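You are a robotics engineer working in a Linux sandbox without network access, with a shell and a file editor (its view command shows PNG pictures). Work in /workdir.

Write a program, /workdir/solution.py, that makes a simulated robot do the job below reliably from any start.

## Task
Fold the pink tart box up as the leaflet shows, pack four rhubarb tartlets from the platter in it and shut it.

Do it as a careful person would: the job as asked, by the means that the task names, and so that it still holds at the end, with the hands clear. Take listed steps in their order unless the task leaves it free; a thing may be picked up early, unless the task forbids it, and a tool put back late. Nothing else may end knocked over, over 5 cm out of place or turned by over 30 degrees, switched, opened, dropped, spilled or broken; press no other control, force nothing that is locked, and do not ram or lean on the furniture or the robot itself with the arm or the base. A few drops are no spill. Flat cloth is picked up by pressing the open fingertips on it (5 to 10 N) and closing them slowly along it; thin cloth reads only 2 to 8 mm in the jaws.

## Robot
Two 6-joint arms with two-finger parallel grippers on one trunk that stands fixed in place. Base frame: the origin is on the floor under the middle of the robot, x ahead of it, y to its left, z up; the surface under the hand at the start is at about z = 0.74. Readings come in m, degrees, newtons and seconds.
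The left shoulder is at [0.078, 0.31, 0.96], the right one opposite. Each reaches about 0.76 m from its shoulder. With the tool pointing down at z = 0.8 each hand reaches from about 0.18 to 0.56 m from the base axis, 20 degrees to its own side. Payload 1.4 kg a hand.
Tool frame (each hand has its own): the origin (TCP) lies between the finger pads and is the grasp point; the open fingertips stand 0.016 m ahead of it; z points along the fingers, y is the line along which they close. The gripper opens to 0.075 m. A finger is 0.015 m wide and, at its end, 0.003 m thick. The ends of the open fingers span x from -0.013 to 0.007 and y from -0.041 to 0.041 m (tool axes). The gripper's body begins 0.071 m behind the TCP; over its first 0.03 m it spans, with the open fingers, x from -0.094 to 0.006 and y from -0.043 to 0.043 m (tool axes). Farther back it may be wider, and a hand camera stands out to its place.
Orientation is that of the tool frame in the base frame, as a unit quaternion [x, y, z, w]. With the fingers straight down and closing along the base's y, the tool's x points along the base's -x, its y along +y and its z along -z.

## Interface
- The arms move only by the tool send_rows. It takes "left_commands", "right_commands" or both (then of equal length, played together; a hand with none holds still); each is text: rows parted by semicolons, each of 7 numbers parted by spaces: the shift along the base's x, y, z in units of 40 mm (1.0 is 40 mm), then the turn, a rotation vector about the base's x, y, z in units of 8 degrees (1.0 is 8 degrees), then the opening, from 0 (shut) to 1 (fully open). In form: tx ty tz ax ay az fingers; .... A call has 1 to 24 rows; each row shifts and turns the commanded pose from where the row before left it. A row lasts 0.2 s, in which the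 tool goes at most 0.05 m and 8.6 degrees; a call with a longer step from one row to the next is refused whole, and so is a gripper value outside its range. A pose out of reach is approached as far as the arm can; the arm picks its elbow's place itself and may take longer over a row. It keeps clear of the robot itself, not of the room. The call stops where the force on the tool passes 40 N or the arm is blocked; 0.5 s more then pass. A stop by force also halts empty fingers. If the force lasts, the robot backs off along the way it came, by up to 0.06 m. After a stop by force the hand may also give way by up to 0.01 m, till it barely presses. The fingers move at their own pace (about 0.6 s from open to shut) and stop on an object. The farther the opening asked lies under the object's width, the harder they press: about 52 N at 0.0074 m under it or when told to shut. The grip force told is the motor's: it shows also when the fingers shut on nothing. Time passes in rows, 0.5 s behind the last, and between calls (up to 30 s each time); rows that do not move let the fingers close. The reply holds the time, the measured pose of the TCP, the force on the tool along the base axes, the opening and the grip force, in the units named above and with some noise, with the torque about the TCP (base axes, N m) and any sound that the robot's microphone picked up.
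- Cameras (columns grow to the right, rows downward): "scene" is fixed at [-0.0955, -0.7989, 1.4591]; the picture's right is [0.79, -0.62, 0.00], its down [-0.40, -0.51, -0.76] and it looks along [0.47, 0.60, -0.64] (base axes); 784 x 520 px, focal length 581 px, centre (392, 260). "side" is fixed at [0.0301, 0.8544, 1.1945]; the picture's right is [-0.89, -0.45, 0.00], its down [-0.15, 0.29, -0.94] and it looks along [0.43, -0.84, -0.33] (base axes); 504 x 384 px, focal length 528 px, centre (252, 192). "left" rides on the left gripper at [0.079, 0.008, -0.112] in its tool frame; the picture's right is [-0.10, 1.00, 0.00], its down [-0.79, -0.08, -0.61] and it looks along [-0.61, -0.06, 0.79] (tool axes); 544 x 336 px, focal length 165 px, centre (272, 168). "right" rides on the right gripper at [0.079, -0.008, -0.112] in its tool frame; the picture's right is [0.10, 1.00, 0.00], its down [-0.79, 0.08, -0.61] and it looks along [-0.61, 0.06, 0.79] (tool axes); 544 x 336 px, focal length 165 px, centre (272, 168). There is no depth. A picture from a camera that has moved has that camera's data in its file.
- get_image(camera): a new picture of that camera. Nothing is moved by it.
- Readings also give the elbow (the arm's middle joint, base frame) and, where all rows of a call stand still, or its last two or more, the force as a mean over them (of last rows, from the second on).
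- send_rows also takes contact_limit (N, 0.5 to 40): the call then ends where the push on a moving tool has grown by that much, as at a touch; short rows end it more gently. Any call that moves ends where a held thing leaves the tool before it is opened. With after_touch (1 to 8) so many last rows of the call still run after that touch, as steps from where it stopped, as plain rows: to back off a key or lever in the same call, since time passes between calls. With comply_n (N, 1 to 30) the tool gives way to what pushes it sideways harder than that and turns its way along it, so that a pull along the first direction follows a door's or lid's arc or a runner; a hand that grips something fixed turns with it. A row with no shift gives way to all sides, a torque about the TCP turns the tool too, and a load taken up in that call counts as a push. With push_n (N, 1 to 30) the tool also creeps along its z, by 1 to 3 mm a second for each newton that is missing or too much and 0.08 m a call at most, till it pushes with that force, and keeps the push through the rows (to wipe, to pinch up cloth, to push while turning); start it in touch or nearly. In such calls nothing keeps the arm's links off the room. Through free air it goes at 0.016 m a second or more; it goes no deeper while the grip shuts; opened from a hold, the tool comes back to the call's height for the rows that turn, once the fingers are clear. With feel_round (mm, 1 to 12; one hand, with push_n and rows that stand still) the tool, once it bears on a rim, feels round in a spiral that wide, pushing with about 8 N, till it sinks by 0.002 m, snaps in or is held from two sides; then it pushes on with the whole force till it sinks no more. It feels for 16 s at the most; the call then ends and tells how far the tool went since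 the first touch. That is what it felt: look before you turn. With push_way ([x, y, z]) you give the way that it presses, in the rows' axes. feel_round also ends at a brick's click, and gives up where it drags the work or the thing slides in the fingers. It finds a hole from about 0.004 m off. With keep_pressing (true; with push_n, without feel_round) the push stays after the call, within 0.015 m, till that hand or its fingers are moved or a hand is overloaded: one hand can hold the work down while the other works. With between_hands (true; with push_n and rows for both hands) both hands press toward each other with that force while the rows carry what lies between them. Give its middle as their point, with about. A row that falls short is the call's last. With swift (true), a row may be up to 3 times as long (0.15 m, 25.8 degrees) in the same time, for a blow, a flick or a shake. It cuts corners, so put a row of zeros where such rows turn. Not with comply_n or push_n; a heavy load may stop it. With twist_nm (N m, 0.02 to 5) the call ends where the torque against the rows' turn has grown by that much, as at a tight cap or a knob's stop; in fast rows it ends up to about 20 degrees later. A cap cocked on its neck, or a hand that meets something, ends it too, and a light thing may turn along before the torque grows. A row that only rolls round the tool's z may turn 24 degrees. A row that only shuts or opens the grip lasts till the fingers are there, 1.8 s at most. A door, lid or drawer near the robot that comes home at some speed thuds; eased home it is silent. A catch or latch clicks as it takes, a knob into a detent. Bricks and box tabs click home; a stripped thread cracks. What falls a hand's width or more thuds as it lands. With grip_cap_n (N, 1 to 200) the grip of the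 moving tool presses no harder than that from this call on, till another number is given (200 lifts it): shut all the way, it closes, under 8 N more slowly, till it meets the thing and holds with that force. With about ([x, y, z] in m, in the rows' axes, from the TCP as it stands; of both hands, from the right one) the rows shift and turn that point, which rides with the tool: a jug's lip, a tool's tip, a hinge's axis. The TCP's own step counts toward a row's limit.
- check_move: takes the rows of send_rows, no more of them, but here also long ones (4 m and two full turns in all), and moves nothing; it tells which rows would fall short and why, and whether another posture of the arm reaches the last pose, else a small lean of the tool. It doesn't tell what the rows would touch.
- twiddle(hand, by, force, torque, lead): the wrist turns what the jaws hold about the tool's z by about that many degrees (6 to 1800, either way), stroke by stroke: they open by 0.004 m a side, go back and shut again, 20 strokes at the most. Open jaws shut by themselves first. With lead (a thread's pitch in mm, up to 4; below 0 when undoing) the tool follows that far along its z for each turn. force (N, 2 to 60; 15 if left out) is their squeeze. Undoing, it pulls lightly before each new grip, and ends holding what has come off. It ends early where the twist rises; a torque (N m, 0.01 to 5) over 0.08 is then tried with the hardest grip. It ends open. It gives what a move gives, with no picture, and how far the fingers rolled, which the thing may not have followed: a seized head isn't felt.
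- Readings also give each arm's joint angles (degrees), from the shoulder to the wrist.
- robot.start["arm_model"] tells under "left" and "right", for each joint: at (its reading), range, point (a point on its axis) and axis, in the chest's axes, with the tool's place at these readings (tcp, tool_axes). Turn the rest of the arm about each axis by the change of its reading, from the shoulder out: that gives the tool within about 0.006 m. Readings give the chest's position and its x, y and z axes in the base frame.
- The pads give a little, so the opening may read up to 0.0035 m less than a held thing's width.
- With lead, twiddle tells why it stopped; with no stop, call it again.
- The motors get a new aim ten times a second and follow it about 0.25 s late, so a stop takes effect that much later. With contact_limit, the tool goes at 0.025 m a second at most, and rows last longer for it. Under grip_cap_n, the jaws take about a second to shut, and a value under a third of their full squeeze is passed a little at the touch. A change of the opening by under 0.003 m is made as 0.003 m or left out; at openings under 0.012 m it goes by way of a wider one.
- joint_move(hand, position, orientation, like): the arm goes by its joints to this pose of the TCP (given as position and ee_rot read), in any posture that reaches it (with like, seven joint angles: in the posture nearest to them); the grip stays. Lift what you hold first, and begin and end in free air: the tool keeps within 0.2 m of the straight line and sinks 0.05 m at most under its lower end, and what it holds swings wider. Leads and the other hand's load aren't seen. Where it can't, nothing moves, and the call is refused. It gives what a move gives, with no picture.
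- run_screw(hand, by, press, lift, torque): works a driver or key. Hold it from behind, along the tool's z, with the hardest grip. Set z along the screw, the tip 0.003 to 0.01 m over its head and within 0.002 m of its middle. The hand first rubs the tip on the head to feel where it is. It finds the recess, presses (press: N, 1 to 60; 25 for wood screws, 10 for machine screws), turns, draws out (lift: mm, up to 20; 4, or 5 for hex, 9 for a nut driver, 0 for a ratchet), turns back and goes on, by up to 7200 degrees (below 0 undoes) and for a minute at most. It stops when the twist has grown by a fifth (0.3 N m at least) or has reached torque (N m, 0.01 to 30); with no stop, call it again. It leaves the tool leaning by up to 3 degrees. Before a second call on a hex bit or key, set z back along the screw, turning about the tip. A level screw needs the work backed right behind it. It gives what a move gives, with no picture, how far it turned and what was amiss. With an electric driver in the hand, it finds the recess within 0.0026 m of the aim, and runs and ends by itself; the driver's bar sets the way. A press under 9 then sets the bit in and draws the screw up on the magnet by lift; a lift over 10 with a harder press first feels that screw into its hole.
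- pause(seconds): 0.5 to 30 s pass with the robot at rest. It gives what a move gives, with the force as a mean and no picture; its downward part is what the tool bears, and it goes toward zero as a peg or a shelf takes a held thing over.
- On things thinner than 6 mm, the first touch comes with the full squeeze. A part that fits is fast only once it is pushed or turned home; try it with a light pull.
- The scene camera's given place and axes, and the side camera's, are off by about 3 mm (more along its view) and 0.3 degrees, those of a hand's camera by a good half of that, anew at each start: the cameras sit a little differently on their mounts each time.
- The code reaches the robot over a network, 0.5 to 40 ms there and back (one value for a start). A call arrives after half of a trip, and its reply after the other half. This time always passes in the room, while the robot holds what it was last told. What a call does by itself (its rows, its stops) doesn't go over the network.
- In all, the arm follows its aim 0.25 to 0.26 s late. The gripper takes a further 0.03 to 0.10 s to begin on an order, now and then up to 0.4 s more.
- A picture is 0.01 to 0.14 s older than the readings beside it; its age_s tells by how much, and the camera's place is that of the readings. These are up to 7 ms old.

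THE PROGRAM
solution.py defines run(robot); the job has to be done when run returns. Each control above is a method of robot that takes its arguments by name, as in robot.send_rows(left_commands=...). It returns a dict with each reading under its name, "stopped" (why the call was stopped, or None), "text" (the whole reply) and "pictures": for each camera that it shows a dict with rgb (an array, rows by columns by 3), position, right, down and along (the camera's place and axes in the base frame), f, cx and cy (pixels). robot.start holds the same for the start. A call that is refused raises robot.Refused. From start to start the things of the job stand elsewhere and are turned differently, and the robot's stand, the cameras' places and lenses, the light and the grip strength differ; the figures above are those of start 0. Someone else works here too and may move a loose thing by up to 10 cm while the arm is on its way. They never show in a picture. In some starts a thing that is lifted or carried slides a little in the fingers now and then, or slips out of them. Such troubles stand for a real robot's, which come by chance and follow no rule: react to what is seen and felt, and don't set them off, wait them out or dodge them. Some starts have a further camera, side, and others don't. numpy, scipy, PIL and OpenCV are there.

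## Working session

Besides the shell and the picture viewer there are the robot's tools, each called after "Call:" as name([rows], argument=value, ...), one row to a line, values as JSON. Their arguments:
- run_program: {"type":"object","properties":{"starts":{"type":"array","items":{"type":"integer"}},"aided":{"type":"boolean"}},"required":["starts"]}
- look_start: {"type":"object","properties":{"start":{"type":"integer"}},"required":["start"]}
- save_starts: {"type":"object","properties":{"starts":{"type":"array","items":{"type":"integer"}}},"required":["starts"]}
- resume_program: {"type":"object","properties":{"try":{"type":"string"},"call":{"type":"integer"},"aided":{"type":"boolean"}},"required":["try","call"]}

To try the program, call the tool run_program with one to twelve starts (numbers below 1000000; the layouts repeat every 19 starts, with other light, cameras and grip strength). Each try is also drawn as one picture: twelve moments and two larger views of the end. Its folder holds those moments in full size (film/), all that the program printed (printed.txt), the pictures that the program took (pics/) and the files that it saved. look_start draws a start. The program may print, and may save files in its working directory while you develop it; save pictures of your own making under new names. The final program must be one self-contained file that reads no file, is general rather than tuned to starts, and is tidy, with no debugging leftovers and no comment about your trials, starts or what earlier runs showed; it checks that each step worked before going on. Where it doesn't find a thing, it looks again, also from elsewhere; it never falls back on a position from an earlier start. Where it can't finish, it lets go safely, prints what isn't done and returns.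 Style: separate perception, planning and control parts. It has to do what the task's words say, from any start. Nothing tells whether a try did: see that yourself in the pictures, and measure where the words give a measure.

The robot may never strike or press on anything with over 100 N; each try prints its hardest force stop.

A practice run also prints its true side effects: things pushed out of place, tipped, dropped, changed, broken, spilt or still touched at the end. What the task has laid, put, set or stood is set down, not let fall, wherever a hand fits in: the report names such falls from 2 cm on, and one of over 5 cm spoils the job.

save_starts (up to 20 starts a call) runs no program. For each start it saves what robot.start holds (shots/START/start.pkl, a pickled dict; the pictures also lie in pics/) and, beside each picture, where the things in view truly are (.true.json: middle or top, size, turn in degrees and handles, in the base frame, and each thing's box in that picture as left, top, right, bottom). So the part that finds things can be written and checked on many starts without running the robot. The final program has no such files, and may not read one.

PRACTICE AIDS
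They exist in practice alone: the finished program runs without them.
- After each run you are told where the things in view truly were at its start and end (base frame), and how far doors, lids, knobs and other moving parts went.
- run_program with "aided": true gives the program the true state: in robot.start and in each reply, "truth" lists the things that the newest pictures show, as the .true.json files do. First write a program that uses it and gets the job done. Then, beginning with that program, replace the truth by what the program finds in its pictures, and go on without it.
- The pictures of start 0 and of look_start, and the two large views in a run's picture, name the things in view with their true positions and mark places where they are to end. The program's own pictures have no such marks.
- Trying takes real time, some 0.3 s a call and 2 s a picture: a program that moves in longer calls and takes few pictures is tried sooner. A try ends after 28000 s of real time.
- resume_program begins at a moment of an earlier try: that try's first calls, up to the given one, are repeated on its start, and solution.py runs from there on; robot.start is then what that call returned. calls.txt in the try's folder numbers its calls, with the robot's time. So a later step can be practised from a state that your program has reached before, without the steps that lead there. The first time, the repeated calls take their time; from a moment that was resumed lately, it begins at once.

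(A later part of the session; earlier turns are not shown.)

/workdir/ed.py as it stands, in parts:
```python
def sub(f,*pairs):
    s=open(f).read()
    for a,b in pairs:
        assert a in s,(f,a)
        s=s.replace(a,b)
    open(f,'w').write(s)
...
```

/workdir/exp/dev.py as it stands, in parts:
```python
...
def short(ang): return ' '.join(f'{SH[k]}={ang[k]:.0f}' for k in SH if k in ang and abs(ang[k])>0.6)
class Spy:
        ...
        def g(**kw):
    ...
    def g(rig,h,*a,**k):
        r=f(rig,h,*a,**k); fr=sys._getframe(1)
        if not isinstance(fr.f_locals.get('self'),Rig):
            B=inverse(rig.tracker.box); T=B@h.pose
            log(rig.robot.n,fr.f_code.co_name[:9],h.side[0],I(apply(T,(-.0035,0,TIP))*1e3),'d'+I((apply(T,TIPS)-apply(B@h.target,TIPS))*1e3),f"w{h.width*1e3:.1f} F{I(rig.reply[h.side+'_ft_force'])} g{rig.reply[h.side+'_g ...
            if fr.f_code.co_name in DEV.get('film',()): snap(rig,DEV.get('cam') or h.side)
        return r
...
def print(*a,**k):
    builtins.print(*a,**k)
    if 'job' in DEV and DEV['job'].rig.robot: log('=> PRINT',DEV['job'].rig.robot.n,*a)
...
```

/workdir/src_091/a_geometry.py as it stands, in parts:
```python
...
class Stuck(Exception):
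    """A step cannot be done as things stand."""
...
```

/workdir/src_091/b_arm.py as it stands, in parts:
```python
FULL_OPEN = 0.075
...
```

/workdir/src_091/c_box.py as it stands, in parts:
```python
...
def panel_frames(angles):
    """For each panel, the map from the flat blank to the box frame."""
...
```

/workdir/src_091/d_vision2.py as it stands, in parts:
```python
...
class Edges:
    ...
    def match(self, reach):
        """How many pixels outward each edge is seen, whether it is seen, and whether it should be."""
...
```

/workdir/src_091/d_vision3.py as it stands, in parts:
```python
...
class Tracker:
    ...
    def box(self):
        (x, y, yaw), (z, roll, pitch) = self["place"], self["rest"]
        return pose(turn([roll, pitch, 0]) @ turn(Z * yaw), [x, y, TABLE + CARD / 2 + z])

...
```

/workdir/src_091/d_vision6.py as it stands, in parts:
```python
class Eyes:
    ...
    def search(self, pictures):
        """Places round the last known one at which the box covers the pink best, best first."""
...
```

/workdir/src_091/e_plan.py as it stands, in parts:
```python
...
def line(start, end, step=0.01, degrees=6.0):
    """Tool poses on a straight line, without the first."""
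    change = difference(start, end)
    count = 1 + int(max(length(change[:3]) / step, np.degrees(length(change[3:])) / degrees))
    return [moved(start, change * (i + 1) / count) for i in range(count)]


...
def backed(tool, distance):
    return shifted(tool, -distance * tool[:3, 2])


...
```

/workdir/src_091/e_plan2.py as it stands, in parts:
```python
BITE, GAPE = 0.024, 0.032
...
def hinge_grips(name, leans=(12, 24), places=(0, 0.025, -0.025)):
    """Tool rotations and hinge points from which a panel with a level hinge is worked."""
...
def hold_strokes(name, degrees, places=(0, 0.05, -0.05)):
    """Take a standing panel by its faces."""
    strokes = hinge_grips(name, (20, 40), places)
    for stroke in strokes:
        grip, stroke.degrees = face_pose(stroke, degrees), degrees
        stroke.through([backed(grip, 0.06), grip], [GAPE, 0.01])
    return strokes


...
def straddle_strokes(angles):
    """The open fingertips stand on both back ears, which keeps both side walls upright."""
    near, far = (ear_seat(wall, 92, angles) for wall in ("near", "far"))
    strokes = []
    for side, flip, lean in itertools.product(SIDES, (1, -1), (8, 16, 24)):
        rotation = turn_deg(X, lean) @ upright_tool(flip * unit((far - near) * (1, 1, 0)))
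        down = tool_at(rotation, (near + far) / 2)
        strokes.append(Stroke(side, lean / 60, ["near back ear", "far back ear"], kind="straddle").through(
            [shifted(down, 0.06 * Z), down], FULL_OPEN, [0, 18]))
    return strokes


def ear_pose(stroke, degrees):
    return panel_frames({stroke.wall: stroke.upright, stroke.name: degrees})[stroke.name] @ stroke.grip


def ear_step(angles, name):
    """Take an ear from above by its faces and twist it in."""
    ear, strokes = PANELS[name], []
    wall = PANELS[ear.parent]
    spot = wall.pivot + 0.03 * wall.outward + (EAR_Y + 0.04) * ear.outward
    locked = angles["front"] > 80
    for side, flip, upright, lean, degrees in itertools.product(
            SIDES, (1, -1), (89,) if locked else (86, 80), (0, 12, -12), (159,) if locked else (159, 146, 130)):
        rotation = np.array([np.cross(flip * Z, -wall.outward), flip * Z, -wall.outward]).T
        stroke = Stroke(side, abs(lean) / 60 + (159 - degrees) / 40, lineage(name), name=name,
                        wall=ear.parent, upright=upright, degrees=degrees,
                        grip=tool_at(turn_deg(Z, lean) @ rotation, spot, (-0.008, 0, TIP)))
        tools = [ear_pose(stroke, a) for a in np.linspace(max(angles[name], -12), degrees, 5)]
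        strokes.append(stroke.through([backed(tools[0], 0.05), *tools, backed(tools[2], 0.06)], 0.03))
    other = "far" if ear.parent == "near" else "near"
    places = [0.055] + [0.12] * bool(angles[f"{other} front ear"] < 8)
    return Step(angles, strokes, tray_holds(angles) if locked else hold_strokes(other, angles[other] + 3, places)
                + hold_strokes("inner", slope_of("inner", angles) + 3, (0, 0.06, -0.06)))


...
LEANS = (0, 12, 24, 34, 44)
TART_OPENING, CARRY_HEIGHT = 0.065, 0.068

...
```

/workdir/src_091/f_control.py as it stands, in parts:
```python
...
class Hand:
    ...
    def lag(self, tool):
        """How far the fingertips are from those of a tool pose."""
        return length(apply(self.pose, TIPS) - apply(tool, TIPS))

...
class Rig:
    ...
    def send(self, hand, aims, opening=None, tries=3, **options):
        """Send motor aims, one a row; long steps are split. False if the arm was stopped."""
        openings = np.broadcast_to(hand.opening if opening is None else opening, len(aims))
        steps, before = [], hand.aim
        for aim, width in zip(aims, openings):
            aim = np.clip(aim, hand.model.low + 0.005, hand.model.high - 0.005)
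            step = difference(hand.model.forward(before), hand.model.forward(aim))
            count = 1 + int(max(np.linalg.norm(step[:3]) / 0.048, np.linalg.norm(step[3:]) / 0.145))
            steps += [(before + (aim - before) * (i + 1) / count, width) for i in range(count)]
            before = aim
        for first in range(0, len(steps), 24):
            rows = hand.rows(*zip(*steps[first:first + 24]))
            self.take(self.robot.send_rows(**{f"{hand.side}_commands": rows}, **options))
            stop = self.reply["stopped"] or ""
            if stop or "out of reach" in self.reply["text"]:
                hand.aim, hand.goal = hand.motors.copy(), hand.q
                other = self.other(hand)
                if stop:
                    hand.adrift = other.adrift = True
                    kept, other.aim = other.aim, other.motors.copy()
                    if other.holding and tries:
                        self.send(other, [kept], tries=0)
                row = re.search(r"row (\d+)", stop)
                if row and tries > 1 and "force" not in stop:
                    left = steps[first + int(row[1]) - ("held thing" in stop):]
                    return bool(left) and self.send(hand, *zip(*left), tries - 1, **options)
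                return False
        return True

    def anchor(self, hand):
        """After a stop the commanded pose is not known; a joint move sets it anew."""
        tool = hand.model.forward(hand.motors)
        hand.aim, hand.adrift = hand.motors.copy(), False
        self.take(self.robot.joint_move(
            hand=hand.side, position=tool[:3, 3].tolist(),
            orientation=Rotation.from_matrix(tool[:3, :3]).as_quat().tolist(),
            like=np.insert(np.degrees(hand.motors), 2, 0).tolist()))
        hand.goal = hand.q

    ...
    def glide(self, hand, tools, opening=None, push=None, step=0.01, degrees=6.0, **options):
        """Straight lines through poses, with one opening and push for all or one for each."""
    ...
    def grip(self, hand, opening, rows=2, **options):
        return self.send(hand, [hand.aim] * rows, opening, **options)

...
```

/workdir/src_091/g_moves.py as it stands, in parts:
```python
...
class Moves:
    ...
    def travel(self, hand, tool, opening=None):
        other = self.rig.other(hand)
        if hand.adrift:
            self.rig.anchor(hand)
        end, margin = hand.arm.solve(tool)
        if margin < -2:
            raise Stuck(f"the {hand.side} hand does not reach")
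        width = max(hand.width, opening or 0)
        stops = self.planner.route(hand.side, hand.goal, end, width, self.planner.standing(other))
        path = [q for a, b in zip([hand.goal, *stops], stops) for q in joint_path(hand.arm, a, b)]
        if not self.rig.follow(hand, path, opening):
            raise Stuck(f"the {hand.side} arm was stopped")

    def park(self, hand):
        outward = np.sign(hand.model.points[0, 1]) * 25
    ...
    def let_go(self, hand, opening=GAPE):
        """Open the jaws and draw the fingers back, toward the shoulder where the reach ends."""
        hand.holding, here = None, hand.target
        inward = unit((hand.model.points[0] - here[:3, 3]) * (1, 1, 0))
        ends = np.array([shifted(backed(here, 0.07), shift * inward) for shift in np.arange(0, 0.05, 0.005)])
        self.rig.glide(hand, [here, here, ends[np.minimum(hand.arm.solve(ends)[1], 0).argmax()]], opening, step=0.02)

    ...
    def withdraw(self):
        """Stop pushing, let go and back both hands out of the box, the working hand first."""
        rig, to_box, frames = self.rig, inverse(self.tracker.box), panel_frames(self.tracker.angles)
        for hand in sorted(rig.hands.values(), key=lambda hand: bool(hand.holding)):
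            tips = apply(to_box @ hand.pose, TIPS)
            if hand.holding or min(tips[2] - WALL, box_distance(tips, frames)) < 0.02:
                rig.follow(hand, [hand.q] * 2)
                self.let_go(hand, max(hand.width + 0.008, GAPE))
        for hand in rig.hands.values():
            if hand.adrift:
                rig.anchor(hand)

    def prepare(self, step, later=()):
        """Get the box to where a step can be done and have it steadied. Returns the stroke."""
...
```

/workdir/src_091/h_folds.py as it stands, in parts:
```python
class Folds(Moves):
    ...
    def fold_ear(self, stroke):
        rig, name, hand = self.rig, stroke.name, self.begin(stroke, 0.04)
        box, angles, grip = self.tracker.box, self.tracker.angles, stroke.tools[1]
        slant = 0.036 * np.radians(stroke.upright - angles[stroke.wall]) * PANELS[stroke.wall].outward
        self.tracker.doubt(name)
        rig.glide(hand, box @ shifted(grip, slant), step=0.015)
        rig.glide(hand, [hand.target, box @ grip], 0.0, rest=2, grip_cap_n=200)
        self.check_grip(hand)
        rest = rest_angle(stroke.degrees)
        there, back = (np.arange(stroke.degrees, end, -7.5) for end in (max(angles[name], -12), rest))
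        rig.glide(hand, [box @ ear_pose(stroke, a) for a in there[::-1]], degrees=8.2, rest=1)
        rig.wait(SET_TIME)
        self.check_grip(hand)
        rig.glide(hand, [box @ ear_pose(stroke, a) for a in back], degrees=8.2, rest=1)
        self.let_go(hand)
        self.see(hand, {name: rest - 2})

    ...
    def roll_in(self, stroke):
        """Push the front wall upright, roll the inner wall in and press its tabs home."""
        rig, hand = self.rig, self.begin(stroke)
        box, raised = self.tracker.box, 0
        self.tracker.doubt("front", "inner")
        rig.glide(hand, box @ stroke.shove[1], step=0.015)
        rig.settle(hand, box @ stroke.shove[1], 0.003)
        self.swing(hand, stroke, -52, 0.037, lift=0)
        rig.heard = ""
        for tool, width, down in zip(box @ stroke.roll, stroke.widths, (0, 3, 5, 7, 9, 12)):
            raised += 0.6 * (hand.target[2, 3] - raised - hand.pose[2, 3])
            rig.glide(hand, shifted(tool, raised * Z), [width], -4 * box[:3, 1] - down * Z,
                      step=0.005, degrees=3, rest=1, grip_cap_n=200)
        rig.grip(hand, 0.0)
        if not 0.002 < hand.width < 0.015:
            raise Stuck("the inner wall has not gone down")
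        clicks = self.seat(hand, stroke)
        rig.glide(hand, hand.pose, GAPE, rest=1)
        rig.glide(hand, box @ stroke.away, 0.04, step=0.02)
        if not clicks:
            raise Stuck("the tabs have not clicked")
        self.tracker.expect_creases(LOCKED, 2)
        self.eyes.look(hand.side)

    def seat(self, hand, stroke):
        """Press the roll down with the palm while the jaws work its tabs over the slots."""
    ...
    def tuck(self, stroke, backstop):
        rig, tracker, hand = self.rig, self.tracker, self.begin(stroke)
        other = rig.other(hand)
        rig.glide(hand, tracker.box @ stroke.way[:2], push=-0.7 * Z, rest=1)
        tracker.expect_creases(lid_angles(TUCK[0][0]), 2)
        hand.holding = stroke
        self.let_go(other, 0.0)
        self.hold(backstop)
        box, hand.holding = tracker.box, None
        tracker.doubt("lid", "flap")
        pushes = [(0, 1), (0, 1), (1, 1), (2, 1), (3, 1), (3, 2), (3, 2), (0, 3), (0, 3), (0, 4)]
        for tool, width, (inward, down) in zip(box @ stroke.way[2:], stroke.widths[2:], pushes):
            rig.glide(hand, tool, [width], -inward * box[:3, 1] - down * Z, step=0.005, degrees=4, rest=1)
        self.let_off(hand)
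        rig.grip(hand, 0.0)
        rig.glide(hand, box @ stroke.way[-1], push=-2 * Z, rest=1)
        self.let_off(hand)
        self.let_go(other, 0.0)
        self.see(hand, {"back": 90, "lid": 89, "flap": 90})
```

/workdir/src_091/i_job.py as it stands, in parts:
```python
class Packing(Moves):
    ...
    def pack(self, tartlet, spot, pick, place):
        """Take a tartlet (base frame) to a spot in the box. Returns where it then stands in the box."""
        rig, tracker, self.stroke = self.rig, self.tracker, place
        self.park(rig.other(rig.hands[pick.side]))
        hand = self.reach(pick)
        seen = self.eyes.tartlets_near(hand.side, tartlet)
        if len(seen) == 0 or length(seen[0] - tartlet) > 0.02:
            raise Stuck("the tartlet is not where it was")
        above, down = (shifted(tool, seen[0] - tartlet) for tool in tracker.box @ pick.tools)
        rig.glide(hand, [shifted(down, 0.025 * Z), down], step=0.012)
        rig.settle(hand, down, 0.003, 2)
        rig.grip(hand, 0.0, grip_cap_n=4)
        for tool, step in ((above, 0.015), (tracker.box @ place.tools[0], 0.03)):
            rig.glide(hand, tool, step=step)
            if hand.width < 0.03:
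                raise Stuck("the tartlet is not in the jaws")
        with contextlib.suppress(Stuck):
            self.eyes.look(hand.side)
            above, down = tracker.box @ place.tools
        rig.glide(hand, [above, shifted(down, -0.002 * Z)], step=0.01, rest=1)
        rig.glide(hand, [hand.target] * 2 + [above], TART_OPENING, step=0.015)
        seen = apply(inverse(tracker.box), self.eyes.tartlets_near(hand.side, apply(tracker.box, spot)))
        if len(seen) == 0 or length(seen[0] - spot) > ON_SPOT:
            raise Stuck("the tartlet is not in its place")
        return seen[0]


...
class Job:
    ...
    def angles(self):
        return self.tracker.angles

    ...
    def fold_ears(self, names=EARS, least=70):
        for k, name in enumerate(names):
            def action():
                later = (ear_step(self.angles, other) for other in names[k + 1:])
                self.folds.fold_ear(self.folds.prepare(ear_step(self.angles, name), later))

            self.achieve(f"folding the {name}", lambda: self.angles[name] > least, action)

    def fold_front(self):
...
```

```bash
cd /workdir && cat > t65.py <<'E'
import sys,re,glob
for f in sorted(sum((glob.glob(f'runs/{p}*/trace.txt') for p in sys.argv[1:]),[])):
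    st={'in':0,'top':0}; out=[]; on=False
    for l in open(f):
        for k,v in re.findall(r'(\w+)=(-?\d+)',l): st[k]=int(v)
        if l.startswith('=='):
            on='inner' in l and ('raise' in l or 'crease' in l)
            if on: out.append('|'+l.split()[4])
        m=re.match(r'\d+ (raise_pan|clasp|bend) \w \S+ \S+ w(\S+) \S+ g(\d+)',l)
        if on and m and float(m[2])<70: out.append(f"{m[1][0]}{float(m[2]):.0f}:{st['in']}/{st['top']}"+(f"g{m[3]}" if float(m[2])<4 and int(m[3])<40 else ''))
    print(f[5:8]+f[14:16],' '.join(out[:24]))
E
python3 t65.py 090 091
```

```text
09020 |r0.1 r56:0/0 r53:10/0 r65:10/0 c2:75/8 r20:14/-4 |r0.0 c3:77/10g12 b3:109/10g17 b3:78/2g20
09021 |r0.1 r56:0/0 r52:39/15 r65:14/1 c2:73/12 r21:23/0 |r0.1 c2:78/12g22 b2:108/12g21 b2:77/3g22
09023 |r0.0 r56:0/0 r52:39/16 r66:14/2 c3:72/12g19 |r0.0 c2:73/13g30 b2:103/13g30 b2:73/6g30
09024 |r0.1 r56:0/0 r52:14/0 r65:14/0 c2:74/10 r22:32/1 |r0.1 c2:81/10 b2:110/10 b2:79/2
09025 |r0.1 r56:0/0 r53:39/13 r65:14/0 c2:73/10 r21:23/-2 |r0.0 c2:77/11 b2:112/8 b2:82/1
09027 |r0.0 r56:0/0 r52:11/0 r65:11/0 c0:9/0g39 |r0.1 r55:9/0 r52:45/16 r65:17/2 c4:68/11 r21:33/1 |r0.1 c3:70/13g9 b3:92/20g16 b2:69/9g21
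09028 |r0.1 r56:0/0 r51:17/0 r66:17/0 c2:77/9 r21:25/-1 |r0.0 c3:75/9g17 b2:105/11 b2:75/4
09029 |r0.1 r53:0/0 r51:0/0 r66:0/0 c0:0/0 |r0.1 r53:0/0 r51:0/0 r66:0/0 c0:0/0 |r0.3 r55:0/2 r51:0/2 r66:0/2 c0:0/2
09031 |r0.1 r56:0/0 r53:38/13 r66:14/0 c2:73/11 r21:23/-2 |r0.0 c3:72/9g6 b3:108/9g8 b2:77/4
09036 |r0.0 r56:0/0 r51:10/0 r66:10/0 c2:71/11 r21:24/-1 |r0.0 c2:78/10 b2:111/8 b2:81/1
09130 |r0.1 r56:0/0 r53:15/0 r65:15/0 c2:77/9 r20:13/-2 |r0.1 c3:75/11g7 b3:106/11g13 b3:75/5g17
09132 |l0.1 r55:0/0 r52:38/15 r66:14/1 c2:71/12g25 r20:24/0 |l0.0 c3:72/12g6 b3:108/12g11 b3:77/4g18
09133 |r0.1 r56:0/0 r53:12/0 r65:12/0 c2:74/9 r20:15/-2 |r0.1 c2:73/12 b2:104/12 b2:75/5
09134 |r0.1 r57:0/0 r51:18/0 r66:18/0 c3:69/10 r21:22/-2 |r0.1 c2:71/11 b2:100/11 b2:73/4
09135 |l0.3 r56:0/0 r53:16/36 r65:1/12 c2:48/34 r21:14/8 |l0.1 c3:48/34g9 b3:77/36g17 b3:57/23g20
09137 |l0.1 r56:0/0 r51:9/0 r65:9/0 c2:71/11 r21:24/-1 |r0.1 c3:75/10g13 b2:109/10 b2:80/2
09138 |r0.0 r56:0/0 r52:10/0 r65:10/0 c3:66/11 r21:25/0 |r0.0 c3:76/11g10 b3:110/9g14 b2:76/3g18
09141 |l0.1 r55:0/0 r53:16/35 r66:1/11 c2:50/33 r21:21/13 |r0.1 c3:58/31g8 b2:90/31 b2:65/16
09145 |r0.1 r56:0/0 r51:0/0 r65:0/0 c0:0/0 |r0.1 r56:0/0 r52:16/0 r66:16/0 c2:75/10g23 r21:27/-1 |r0.0 c2:74/10 b2:106/10 b2:77/4
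09148 |r0.0 r53:0/0 r52:7/0 r65:7/0 c0:9/0 |r0.0 r55:9/0 r51:50/14 r65:21/0 c4:69/11g8 r21:35/1 |r0.0 c3:75/10g9 b3:104/10g14 b2:74/5g18
09150 |r0.0 r57:0/0 r52:8/0 r65:8/0 c0:8/0g39 |r0.1 r55:10/0 r53:48/13 r65:20/1 c3:72/11g7 r20:28/-1 |r0.0 c3:73/10g11 b3:103/10g16 b2:73/4g18
09155 |r0.0 r56:0/0 r52:41/15 r65:15/0 c2:78/9 r21:27/-1 |r0.0 c2:76/10 b2:108/10 b2:78/4
```

```bash
cd /workdir && ls runs/091_start35/p02[01]*; python3 vp.py 91_35 207 212 213 214; sed -n 177,183p runs/091_start34/trace.txt | cut -c1-120; grep -n "GRIPPER" -A14 src/b_arm.py | sed -n 1,40p
```

```text
runs/091_start35/p0202_right.pk
runs/091_start35/p0203_scene.pk
runs/091_start35/p0204_side.pk
runs/091_start35/p0207_right.pk
runs/091_start35/p0212_left.pk
runs/091_start35/p0213_right.pk
runs/091_start35/p0214_scene.pk
runs/091_start35/p0215_side.pk
runs/091_start35/p0218_left.pk
runs/091_start35/p0219_right.pk
== 193 hold near r0.4 380,-79,11
194 travel l -3,494,224 d-2,2,2 w32.0 F3,1,1 g0 b0,-4,1 
195 travel r -99,36,78 d-1,0,-2 w32.0 F0,0,2 g0 b0,-4,1 
196 LOOK ri 85 e1,-4,0 top-0+6 in57-6 
197 seize r -75,76,51 d17,1,16 w32.0 F-4,-7,18 g0 b14,8,-1 N=86 
=> PRINT 197 folding the far front ear: a finger has landed on the card
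198 withdraw r -68,77,55 d7,1,3 w32.0 F-1,1,-2 g0 b15,9,-1 
103:        parts.append((gripper_centres(links[5] @ self.tool, width), GRIPPER[:, 3]))
104-        return np.concatenate([c for c, _ in parts], -2), np.concatenate([r for _, r in parts])
105-
106-
107-def beads(start, end, first_radius, last_radius, count):
108-    return np.linspace([*start, first_radius], [*end, last_radius], count)
109-
110-
111-def gripper_balls():
112-    """The shut gripper as balls in the tool frame, and the finger (-1, 0, 1) of each."""
113-    body = np.vstack(
114-        [beads((-0.044, 0, -0.135), (-0.044, 0, -0.11), 0.033, 0.033, 2),
115-         beads((0.0, 0, -0.128), (0.055, 0, -0.123), 0.014, 0.014, 3),
116-         [(0.085, 0, -0.12, 0.024)]]
117-        + [beads((x, -0.034, -0.074), (x, 0.034, -0.074), 0.018, 0.018, 3)
--
129:    return apply(tools, GRIPPER[:, :3] + np.multiply.outer(width, np.outer(FINGER_SIDE, Y / 2)))
130-
131-
132:GRIPPER, FINGER_SIDE = gripper_balls()
133-
```

View /workdir/v/a.png

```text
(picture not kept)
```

```bash
cd /workdir && awk '/CK fold_back/,/CK shut/' runs/091_start33/trace.txt | cut -c1-125 | grep -v LOOK | head -90
```

```text
=> CK fold_back 466 853
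467 travel l 34,576,220 d-1,0,0 w32.1 F2,0,0 g0 b1,2,0 
469 travel r 7,-7,159 d1,-1,-1 w75.0 F0,0,1 g0 b1,2,0 
474 travel r -113,-213,221 d1,2,0 w75.0 F0,1,-1 g0 b2,4,0 
475 travel l 173,330,160 d-1,2,0 w74.7 F-3,1,-1 g0 b2,4,0 
== 476 pack pick l-0.1 352,-171,11
477 travel l 245,348,75 d-4,-1,-5 w74.7 F3,0,0 g0 b2,4,0 
479 pack l 244,350,19 d-3,-1,0 w74.7 F0,0,2 g0 b2,4,0 
479 pack l 244,350,19 d0,0,0 w74.7 F0,0,2 g0 b2,4,0 
480 pack l 244,350,19 d0,0,0 w49.2 F-1,0,2 g2 b2,4,0 
481 pack l 241,351,73 d-6,1,-7 w45.9 F-1,0,-2 g4 b2,4,0 
482 pack l 38,-40,81 d-1,1,1 w45.9 F-2,4,0 g4 b2,4,0 
   T 484 rhub 397,-200,755 tilt 0
484 pack l 37,-41,14 d-3,1,3 w45.9 F-2,2,3 g4 b1,4,0 
485 pack l 37,-39,71 d-3,2,-9 w65.1 F0,0,-2 g0 b1,4,0 
=> 486 pack pick l-0.1 b1,4,0
== 486 pack pick l-0.1 352,-171,11
487 travel l 210,270,81 d0,2,1 w75.0 F0,0,1 g0 b1,4,0 
489 pack l 212,268,21 d1,0,3 w75.0 F0,0,0 g0 b1,4,0 
489 pack l 212,268,21 d0,0,0 w75.0 F0,0,0 g0 b1,4,0 
490 pack l 212,267,20 d0,-1,-1 w48.0 F-1,1,2 g3 b1,4,0 
491 pack l 207,270,73 d-4,2,-7 w40.5 F0,0,-1 g5 b1,4,0 
492 pack l -38,-39,78 d-1,4,-2 w40.8 F-3,4,0 g6 b1,4,0 
   T 494 rhub 323,-216,755 tilt 0
494 pack l -39,-43,19 d-2,0,8 w40.8 F-2,4,3 g6 b3,3,0 
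495 pack l -40,-40,68 d-4,4,-13 w64.8 F0,0,-2 g0 b3,3,0 
=> 496 pack pick l-0.1 b3,3,0
== 496 pack pick l-0.2 351,-171,11
497 travel l 161,383,78 d0,-2,-1 w74.7 F2,-1,-1 g0 b3,3,0 
499 pack l 158,385,16 d-1,0,-1 w74.7 F1,0,1 g0 b3,3,0 
499 pack l 158,385,16 d0,0,0 w74.7 F1,0,1 g0 b3,3,0 
500 pack l 158,385,14 d-1,0,-2 w49.5 F-1,0,3 g2 b3,3,0 
501 pack l 156,386,75 d-4,2,-4 w45.0 F0,-1,-3 g6 b3,3,0 
502 pack l 37,30,78 d-2,1,-1 w45.0 F-2,4,-1 g5 b3,3,0 
   T 504 rhub 384,-132,756 tilt 1
504 pack l 38,30,12 d0,0,1 w45.0 F-1,0,1 g5 b2,4,0 
505 pack l 38,31,72 d0,1,-7 w65.1 F0,-1,-1 g0 b2,5,0 
=> 506 pack pick l-0.2 b2,5,0
== 506 pack pick l-0.4 352,-171,11
507 travel l 120,305,76 d-3,0,-2 w75.0 F3,-2,-1 g0 b2,5,0 
509 pack l 122,302,16 d-1,-1,0 w75.0 F0,0,1 g0 b2,5,0 
509 pack l 122,302,16 d0,0,0 w75.0 F0,0,1 g0 b2,5,0 
510 pack l 122,302,16 d0,0,0 w48.0 F0,1,3 g3 b2,5,0 
511 pack l 121,303,74 d-2,1,-5 w43.5 F1,-1,-1 g6 b2,5,0 
512 pack l -39,31,78 d-2,-1,0 w43.5 F-2,5,0 g5 b2,5,0 
   T 514 rhub 310,-142,755 tilt 0
514 pack l -39,31,17 d-2,-1,7 w43.8 F1,0,5 g6 b3,3,0 
515 pack l -40,34,72 d-2,2,-7 w64.8 F0,0,-1 g0 b3,3,0 
=> 516 pack pick l-0.4 b3,3,0
518 travel l 41,574,225 d1,-1,3 w64.8 F2,1,2 g0 b3,3,0 
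519 travel r 8,-7,161 d1,-1,0 w75.0 F0,0,1 g0 b3,3,0 
=> CK pack 521 967
== 521 hold stop l0.1 351,-168,11
522 travel l -45,162,70 d-1,1,-3 w0.0 F1,0,1 g17 b2,1,0 
524 hold l -45,97,32 d0,1,-1 w0.0 F-2,2,1 g18 b2,3,0 
== 524 shut_lid grip r0.2 352,-170,11
526 travel r -101,-276,107 d1,1,0 w0.0 F-1,1,1 g41 b2,3,0 
529 push_lid r -26,-26,90 d0,5,0 w0.0 F-2,0,3 g42 b3,3,1 lid=61 NW=87 bk=90 
530 release l -45,158,76 d2,-1,3 w0.0 F1,-2,-1 g17 b3,3,1 
== 530 tuck front l0.0 353,-169,11
531 travel l -1,83,147 d-1,1,-1 w74.4 F-2,2,0 g0 b3,3,1 
533 tuck l 3,77,90 d3,-2,2 w74.7 F2,-2,-1 g0 b4,3,-1 lid=69 
534 let_go r -58,-51,148 d1,1,1 w0.0 F0,0,-1 g42 b4,3,-1 
== 534 hold stop r0.1 352,-170,13
535 travel r 0,-163,71 d0,2,-2 w0.0 F-2,2,1 g42 b4,3,-1 
537 hold r 2,-101,34 d2,-1,1 w0.0 F2,-1,-2 g42 b1,2,-1 
538 tuck l -1,82,96 d-1,1,-1 w74.4 F-3,3,0 g0 b1,3,-1 
539 tuck l 0,75,93 d0,3,-4 w55.5 F-1,2,1 g0 b1,3,-1 lid=72 
540 tuck l 0,68,88 d0,0,-5 w49.5 F2,-3,1 g1 b1,3,-1 flap=60 bk=88 lid=77 
541 tuck l 0,64,87 d0,0,-4 w43.8 F2,-1,0 g1 b1,-1,-1 flap=74 NB=89 FB=89 
542 tuck l -1,60,84 d-1,1,-4 w37.2 F1,0,0 g1 b1,-2,0 flap=90 lid=79 
543 tuck l 0,61,73 d0,-1,-3 w36.3 F-1,1,2 g1 b2,-3,0 lid=82 
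544 tuck l 0,62,64 d0,-2,0 w32.4 F-2,4,2 g0 b2,-3,0 lid=85 
545 tuck l 1,71,58 d1,1,-5 w38.7 F-1,2,1 g1 b2,-3,0 lid=88 
546 tuck l 0,83,53 d0,4,-6 w55.2 F-2,2,0 g1 b2,-3,0 lid=90 
547 tuck l 1,84,44 d1,1,-4 w58.2 F-1,-2,2 g0 b2,-3,0 flap=87 lid=93 
548 let_off l 1,85,43 d0,1,-2 w58.2 F-2,1,2 g1 b2,-3,0 
549 let_off l 2,85,114 d1,1,-5 w61.2 F0,0,-2 g0 b2,-2,0 
550 tuck l 2,85,117 d1,1,-3 w0.6 F2,-2,0 g0 b2,-2,0 
551 tuck l 2,60,48 d2,6,-3 w0.6 F0,1,2 g0 b2,-2,0 
552 let_off l 3,61,46 d1,1,-2 w0.6 F-4,2,1 g0 b2,-2,0 
553 let_off l 4,61,119 d2,1,-5 w0.6 F0,1,-1 g0 b2,-2,0 
554 let_go r -31,-129,87 d1,2,1 w0.0 F1,1,-3 g41 b1,-2,-1 
=> 557 tuck front l0.0 b1,2,0 NB=90 bk=88 flap=85 lid=95 NW=88
=> 557 shut_lid grip r0.2 b1,2,0
=> CK shut 557 1040
```

```bash
cd /workdir && for f in runs/09[01]*/trace.txt; do echo -n "${f:5:11} "; grep -E '^[0-9]+ pack ' $f | awk '{w=substr($6,2)+0; if (w<60) printf "%.0f%s ", w, $8; else if (w<66) printf "| "}'; echo; done; python3 - <<'E'
import json,glob
for t in json.load(open(sorted(glob.glob('/workdir/shots/43/pics/*scene.true.json')+glob.glob('/workdir/shots/43/*scene.true.json'))[0])):
    if 'tartlet' in str(t)[:60]: print(t); break
E
```

```text
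090_start20 48g3 45g6 45g5 45g6 | 50g9 48g2 48g3 48g3 | 48g4 44g6 44g6 44g6 | 48g4 48g3 48g2 48g3 | 
090_start21 50g11 48g3 48g2 48g3 | 50g11 48g3 48g3 48g3 | 49g11 47g4 44g7 44g6 | 47g4 47g3 47g3 47g3 | 
090_start23 48g10 47g4 47g4 47g3 | 48g10 47g3 47g4 47g4 | 49g12 47g4 47g3 47g3 | 48g3 48g3 48g2 48g3 | 
090_start24 47g3 47g2 47g3 47g3 | 47g3 47g3 47g3 47g3 | 48g3 44g5 44g6 44g6 | 48g3 44g5 44g5 44g5 | 
090_start25 47g4 47g3 47g3 47g4 | 48g9 47g4 47g4 47g4 | 48g3 48g3 48g3 48g2 | 49g2 46g4 46g5 46g5 | 
090_start27 48g3 48g3 48g2 48g2 | 49g9 47g3 47g4 47g3 | 48g4 48g3 48g2 45g6 | 48g4 48g3 48g3 48g3 | 
090_start28 49g12 47g3 47g4 47g4 | 49g11 46g5 46g5 46g5 | 48g9 47g3 47g4 47g3 | 48g4 48g3 48g3 48g3 | 
090_start29 
090_start31 48g3 48g2 48g2 48g3 | 48g6 47g4 47g4 47g3 | 50g2 46g4 46g4 46g4 | 48g3 44g6 44g6 44g6 | 
090_start36 49g2 46g4 46g4 46g4 | 48g12 22g0 0g46 49g2 14g0 48g3 44g5 44g6 44g6 | 48g3 45g6 45g6 45g6 | 49g2 46g4 46g4 46g4 | 
091_start30 50g7 45g5 45g6 45g6 | 49g2 46g4 46g4 46g3 | 47g4 47g3 47g2 47g4 | 49g4 0g14 49g2 46g4 46g3 46g4 | 
091_start32 
091_start33 49g2 46g4 46g4 46g4 | 48g3 40g5 41g6 41g6 | 50g2 45g6 45g5 45g5 | 48g3 44g6 44g5 44g6 | 
091_start34 
091_start35 
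091_start37 48g8 47g3 47g3 47g3 | 50g2 46g4 46g4 46g3 | 49g3 47g4 47g3 47g3 | 50g9 48g3 48g3 48g3 | 
091_start38 48g3 48g4 48g3 48g3 | 49g6 48g3 48g3 48g3 | 48g8 47g3 47g4 47g4 | 48g3 48g3 48g4 48g4 | 
091_start41 48g9 47g3 47g3 47g4 | 48g3 48g3 48g3 48g3 | 47g10 46g5 46g4 46g5 | 48g9 47g3 47g3 47g3 | 
091_start45 48g7 47g4 47g4 47g4 | 48g2 48g2 48g3 48g3 | 50g3 46g4 46g4 46g4 | 48g3 48g3 48g3 48g3 | 
091_start48 49g2 46g4 46g4 46g5 | 50g3 46g4 46g5 46g5 | 48g2 48g3 48g3 48g2 | 48g10 47g4 47g4 47g4 | 
091_start50 49g10 47g4 47g4 47g3 | 48g4 48g4 48g3 48g3 | 48g5 48g2 48g3 48g3 | 48g3 48g3 48g3 48g3 | 
091_start55 48g2 48g2 48g3 48g3 | 50g2 46g5 46g5 46g5 | 48g3 48g3 48g3 48g3 | 50g10 48g3 48g2 48g3 | 
```

```bash
cd /workdir && cat > /tmp/p.py <<'E'
from ed import *
sub('src/f_control.py',
('''        steps, before = [], hand.aim
''','''        steps, start, before = [], hand.aim, hand.aim
'''),
('''            stop = self.reply["stopped"] or ""
            if stop or "out of reach" in self.reply["text"]:
                hand.aim, hand.goal = hand.motors.copy(), hand.q
                other = self.other(hand)
                if stop:
                    hand.adrift = other.adrift = True
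                    kept, other.aim = other.aim, other.motors.copy()
                    if other.holding and tries:
                        self.send(other, [kept], tries=0)
                row''','''            stop, short = self.reply["stopped"], re.search(r"row (\\d+):[^;]*; short by ([\\d.]+) m", self.reply["text"])
            if short and not stop:
                reached = first + int(short[1]) - (float(short[2]) > 0.005)
                hand.aim, hand.goal, hand.adrift = steps[reached - 1][0] if reached else start, hand.q, True
                return False
            if stop:
                hand.aim, hand.goal = hand.motors.copy(), hand.q
                other = self.other(hand)
                hand.adrift = other.adrift = True
                kept, other.aim = other.aim, other.motors.copy()
                if other.holding and tries:
                    self.send(other, [kept], tries=0)
                row'''),
('"""After a stop the commanded pose','"""After a stop or a row that fell short the commanded pose'))
sub('src/g_moves.py',
('''            raise Stuck(f"the {hand.side} arm was stopped")
''','''            raise Stuck(f"the {hand.side} arm was stopped")
        hand.adrift |= hand.lag(tool) > 0.017
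'''),
('''                self.let_go(hand, max(hand.width + 0.008, GAPE))
''','''                self.let_go(hand, max(hand.width + 0.008, GAPE))
                if hand.squeeze > 4:
                    rig.grip(hand, FULL_OPEN)
'''))
sub('src/e_plan2.py',
('hinge_grips(name, (20, 40), places)','hinge_grips(name, (16, 31), places)'),
('FULL_OPEN, [0, 18]))','FULL_OPEN, [0, 21]))'),
('''def ear_pose(stroke, degrees):
    return panel_frames({stroke.wall: stroke.upright, stroke.name: degrees})[stroke.name] @ stroke.grip


def ear_step(angles, name):
    """Take an ear from above by its faces and twist it in."""''','''def ear_pose(stroke, degrees):
    wall = np.interp(degrees, (18, 60), (stroke.start, stroke.upright))
    return panel_frames({stroke.wall: wall, stroke.name: degrees})[stroke.name] @ stroke.grip


def ear_step(angles, name, start=None):
    """Take an ear from above by its faces and twist it in. If its wall leans out at the
    `start` (degrees), the ear's tip rises over a ridge in the card."""'''),
('wall=ear.parent, upright=upright, degrees=degrees,','wall=ear.parent, start=start or upright, upright=upright, degrees=degrees,'),
('TART_OPENING, CARRY_HEIGHT = 0.065, 0.068','TART_GRIP, TART_OPENING, CARRY_HEIGHT = 0.0455, 0.065, 0.068'))
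sub('src/h_folds.py',
('stroke.upright - angles[stroke.wall]','stroke.start - angles[stroke.wall]'),
('''        rig.heard = ""
''','''        rig.glide(hand, line(hand.pose, box @ stroke.roll[0], 0.005)[0], push=-3 * box[:3, 1], rest=1)
        rig.heard = ""
'''),
('''        if not 0.002 < hand.width < 0.015:
            raise Stuck("the inner wall has not gone down")
        clicks = self.seat(hand, stroke)
        rig.glide(hand, hand.pose, GAPE, rest=1)
        rig.glide(hand, box @ stroke.away, 0.04, step=0.02)
''','''        if not 0.002 < hand.width < 0.015:
            rig.glide(hand, [hand.pose] * 3 + [backed(hand.pose, 0.07)], FULL_OPEN, step=0.02)
            raise Stuck("the inner wall has not gone down")
        clicks = self.seat(hand, stroke)
        rig.glide(hand, hand.pose, GAPE if clicks else FULL_OPEN, rest=1)
        rig.glide(hand, box @ stroke.away, step=0.02)
'''),
('zip(box @ stroke.way[2:], stroke.widths[2:], pushes)','zip(box @ stroke.way[2:-1], stroke.widths[2:-1], pushes)'))
sub('src/i_job.py',
('rig.grip(hand, 0.0, grip_cap_n=4)','rig.grip(hand, TART_GRIP, 4, grip_cap_n=3)'),
('if hand.width < 0.03:','if hand.width < TART_GRIP + 0.001 and hand.squeeze < 1.5:'),
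('''        for k, name in enumerate(names):
            def action():
                later = (ear_step(self.angles, other) for other in names[k + 1:])
                self.folds.fold_ear(self.folds.prepare(ear_step(self.angles, name), later))
''','''        for k, name in enumerate(names):
            starts = itertools.cycle((None, 64, 58) if "front" in name else (None,))

            def action():
                later = (ear_step(self.angles, other) for other in names[k + 1:])
                self.folds.fold_ear(self.folds.prepare(ear_step(self.angles, name, next(starts)), later))
'''))
E
PYTHONPATH=. python3 /tmp/p.py; cat fall.sh; grep -n "width\|grasp" fake.py | head -20
```

```text
#!/bin/sh
export OMP_NUM_THREADS=1 OPENBLAS_NUM_THREADS=1
echo ${@:-$(seq 0 18)} | tr ' ' '\n' | timeout 570 xargs -P2 -I{} sh -c 'python3 fake.py {} 2>&1 | uniq -c | tail -4 | tr -s " \n" " " | tail -c 260; echo' | grep .
13:    if opening is not None: hand.opening=float(np.ravel(opening)[-1]); hand.width=max(hand.opening,.048 if hand.cap==4 else .003)
```

```bash
cd /workdir && cat > /tmp/p.py <<'E'
from ed import *
sub('src/g_moves.py',
('''        hand.adrift |= hand.lag(tool) > 0.017
''','''        if hand.lag(tool) > 0.016:
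            self.rig.anchor(hand)
            self.rig.glide(hand, tool)
'''))
E
PYTHONPATH=. python3 /tmp/p.py; sed -i 's/hand.cap==4/hand.cap==3/' fake.py; for s in $(seq 0 18); do echo -n "$s:$(grep -c '^== .*move_box' /tmp/fk/$s/trace.txt) "; done; echo; ./mk.sh e40; ./fall.sh 0 1 2 3 4 5 6 7
```

```text
0:4 1:5 2:2 3:2 4:5 5:5 6:5 7:5 8:6 9:4 10:7 11:3 12:6 13:5 14:2 15:6 16:4 17:5 18:6 
 1 DONE shut 1 S 0 cpu 34 sim 775 moves 6 
 1 DONE shut 1 S 1 cpu 55 sim 770 moves 7 
 1 DONE shut 1 S 3 cpu 52 sim 742 moves 6 
 1 DONE shut 1 S 2 cpu 74 sim 750 moves 7 
 1 DONE shut 1 S 5 cpu 57 sim 741 moves 7 
 1 DONE shut 1 S 4 cpu 61 sim 735 moves 4 
 1 DONE shut 1 S 6 cpu 53 sim 743 moves 6 
 1 DONE shut 1 S 7 cpu 72 sim 747 moves 7 
```

```bash
cd /workdir && ./fall.sh 8 9 10 11 12 13
```

```text
 1 DONE shut 1 S 9 cpu 72 sim 735 moves 6 
 1 DONE shut 1 S 8 cpu 98 sim 775 moves 10 
 1 DONE shut 1 S 10 cpu 42 sim 741 moves 6 
 1 DONE shut 1 S 11 cpu 54 sim 740 moves 4 
 1 DONE shut 1 S 12 cpu 55 sim 777 moves 9 
 1 DONE shut 1 S 13 cpu 89 sim 768 moves 7 
```

```bash
cd /workdir && ./fall.sh 14 15 16 17 18; for s in $(seq 0 18); do echo -n "$s:$(grep -c '^== .*move_box' /tmp/fk/$s/trace.txt) "; done; echo
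```

```text
 1 DONE shut 1 S 15 cpu 94 sim 781 moves 9 
 1 DONE shut 1 S 14 cpu 97 sim 739 moves 6 
 1 DONE shut 1 S 17 cpu 45 sim 755 moves 7 
 1 DONE shut 1 S 16 cpu 58 sim 748 moves 4 
 1 DONE shut 1 S 18 cpu 104 sim 754 moves 7 
0:4 1:5 2:5 3:4 4:3 5:5 6:4 7:5 8:7 9:4 10:4 11:3 12:6 13:5 14:4 15:6 16:3 17:5 18:5 
```

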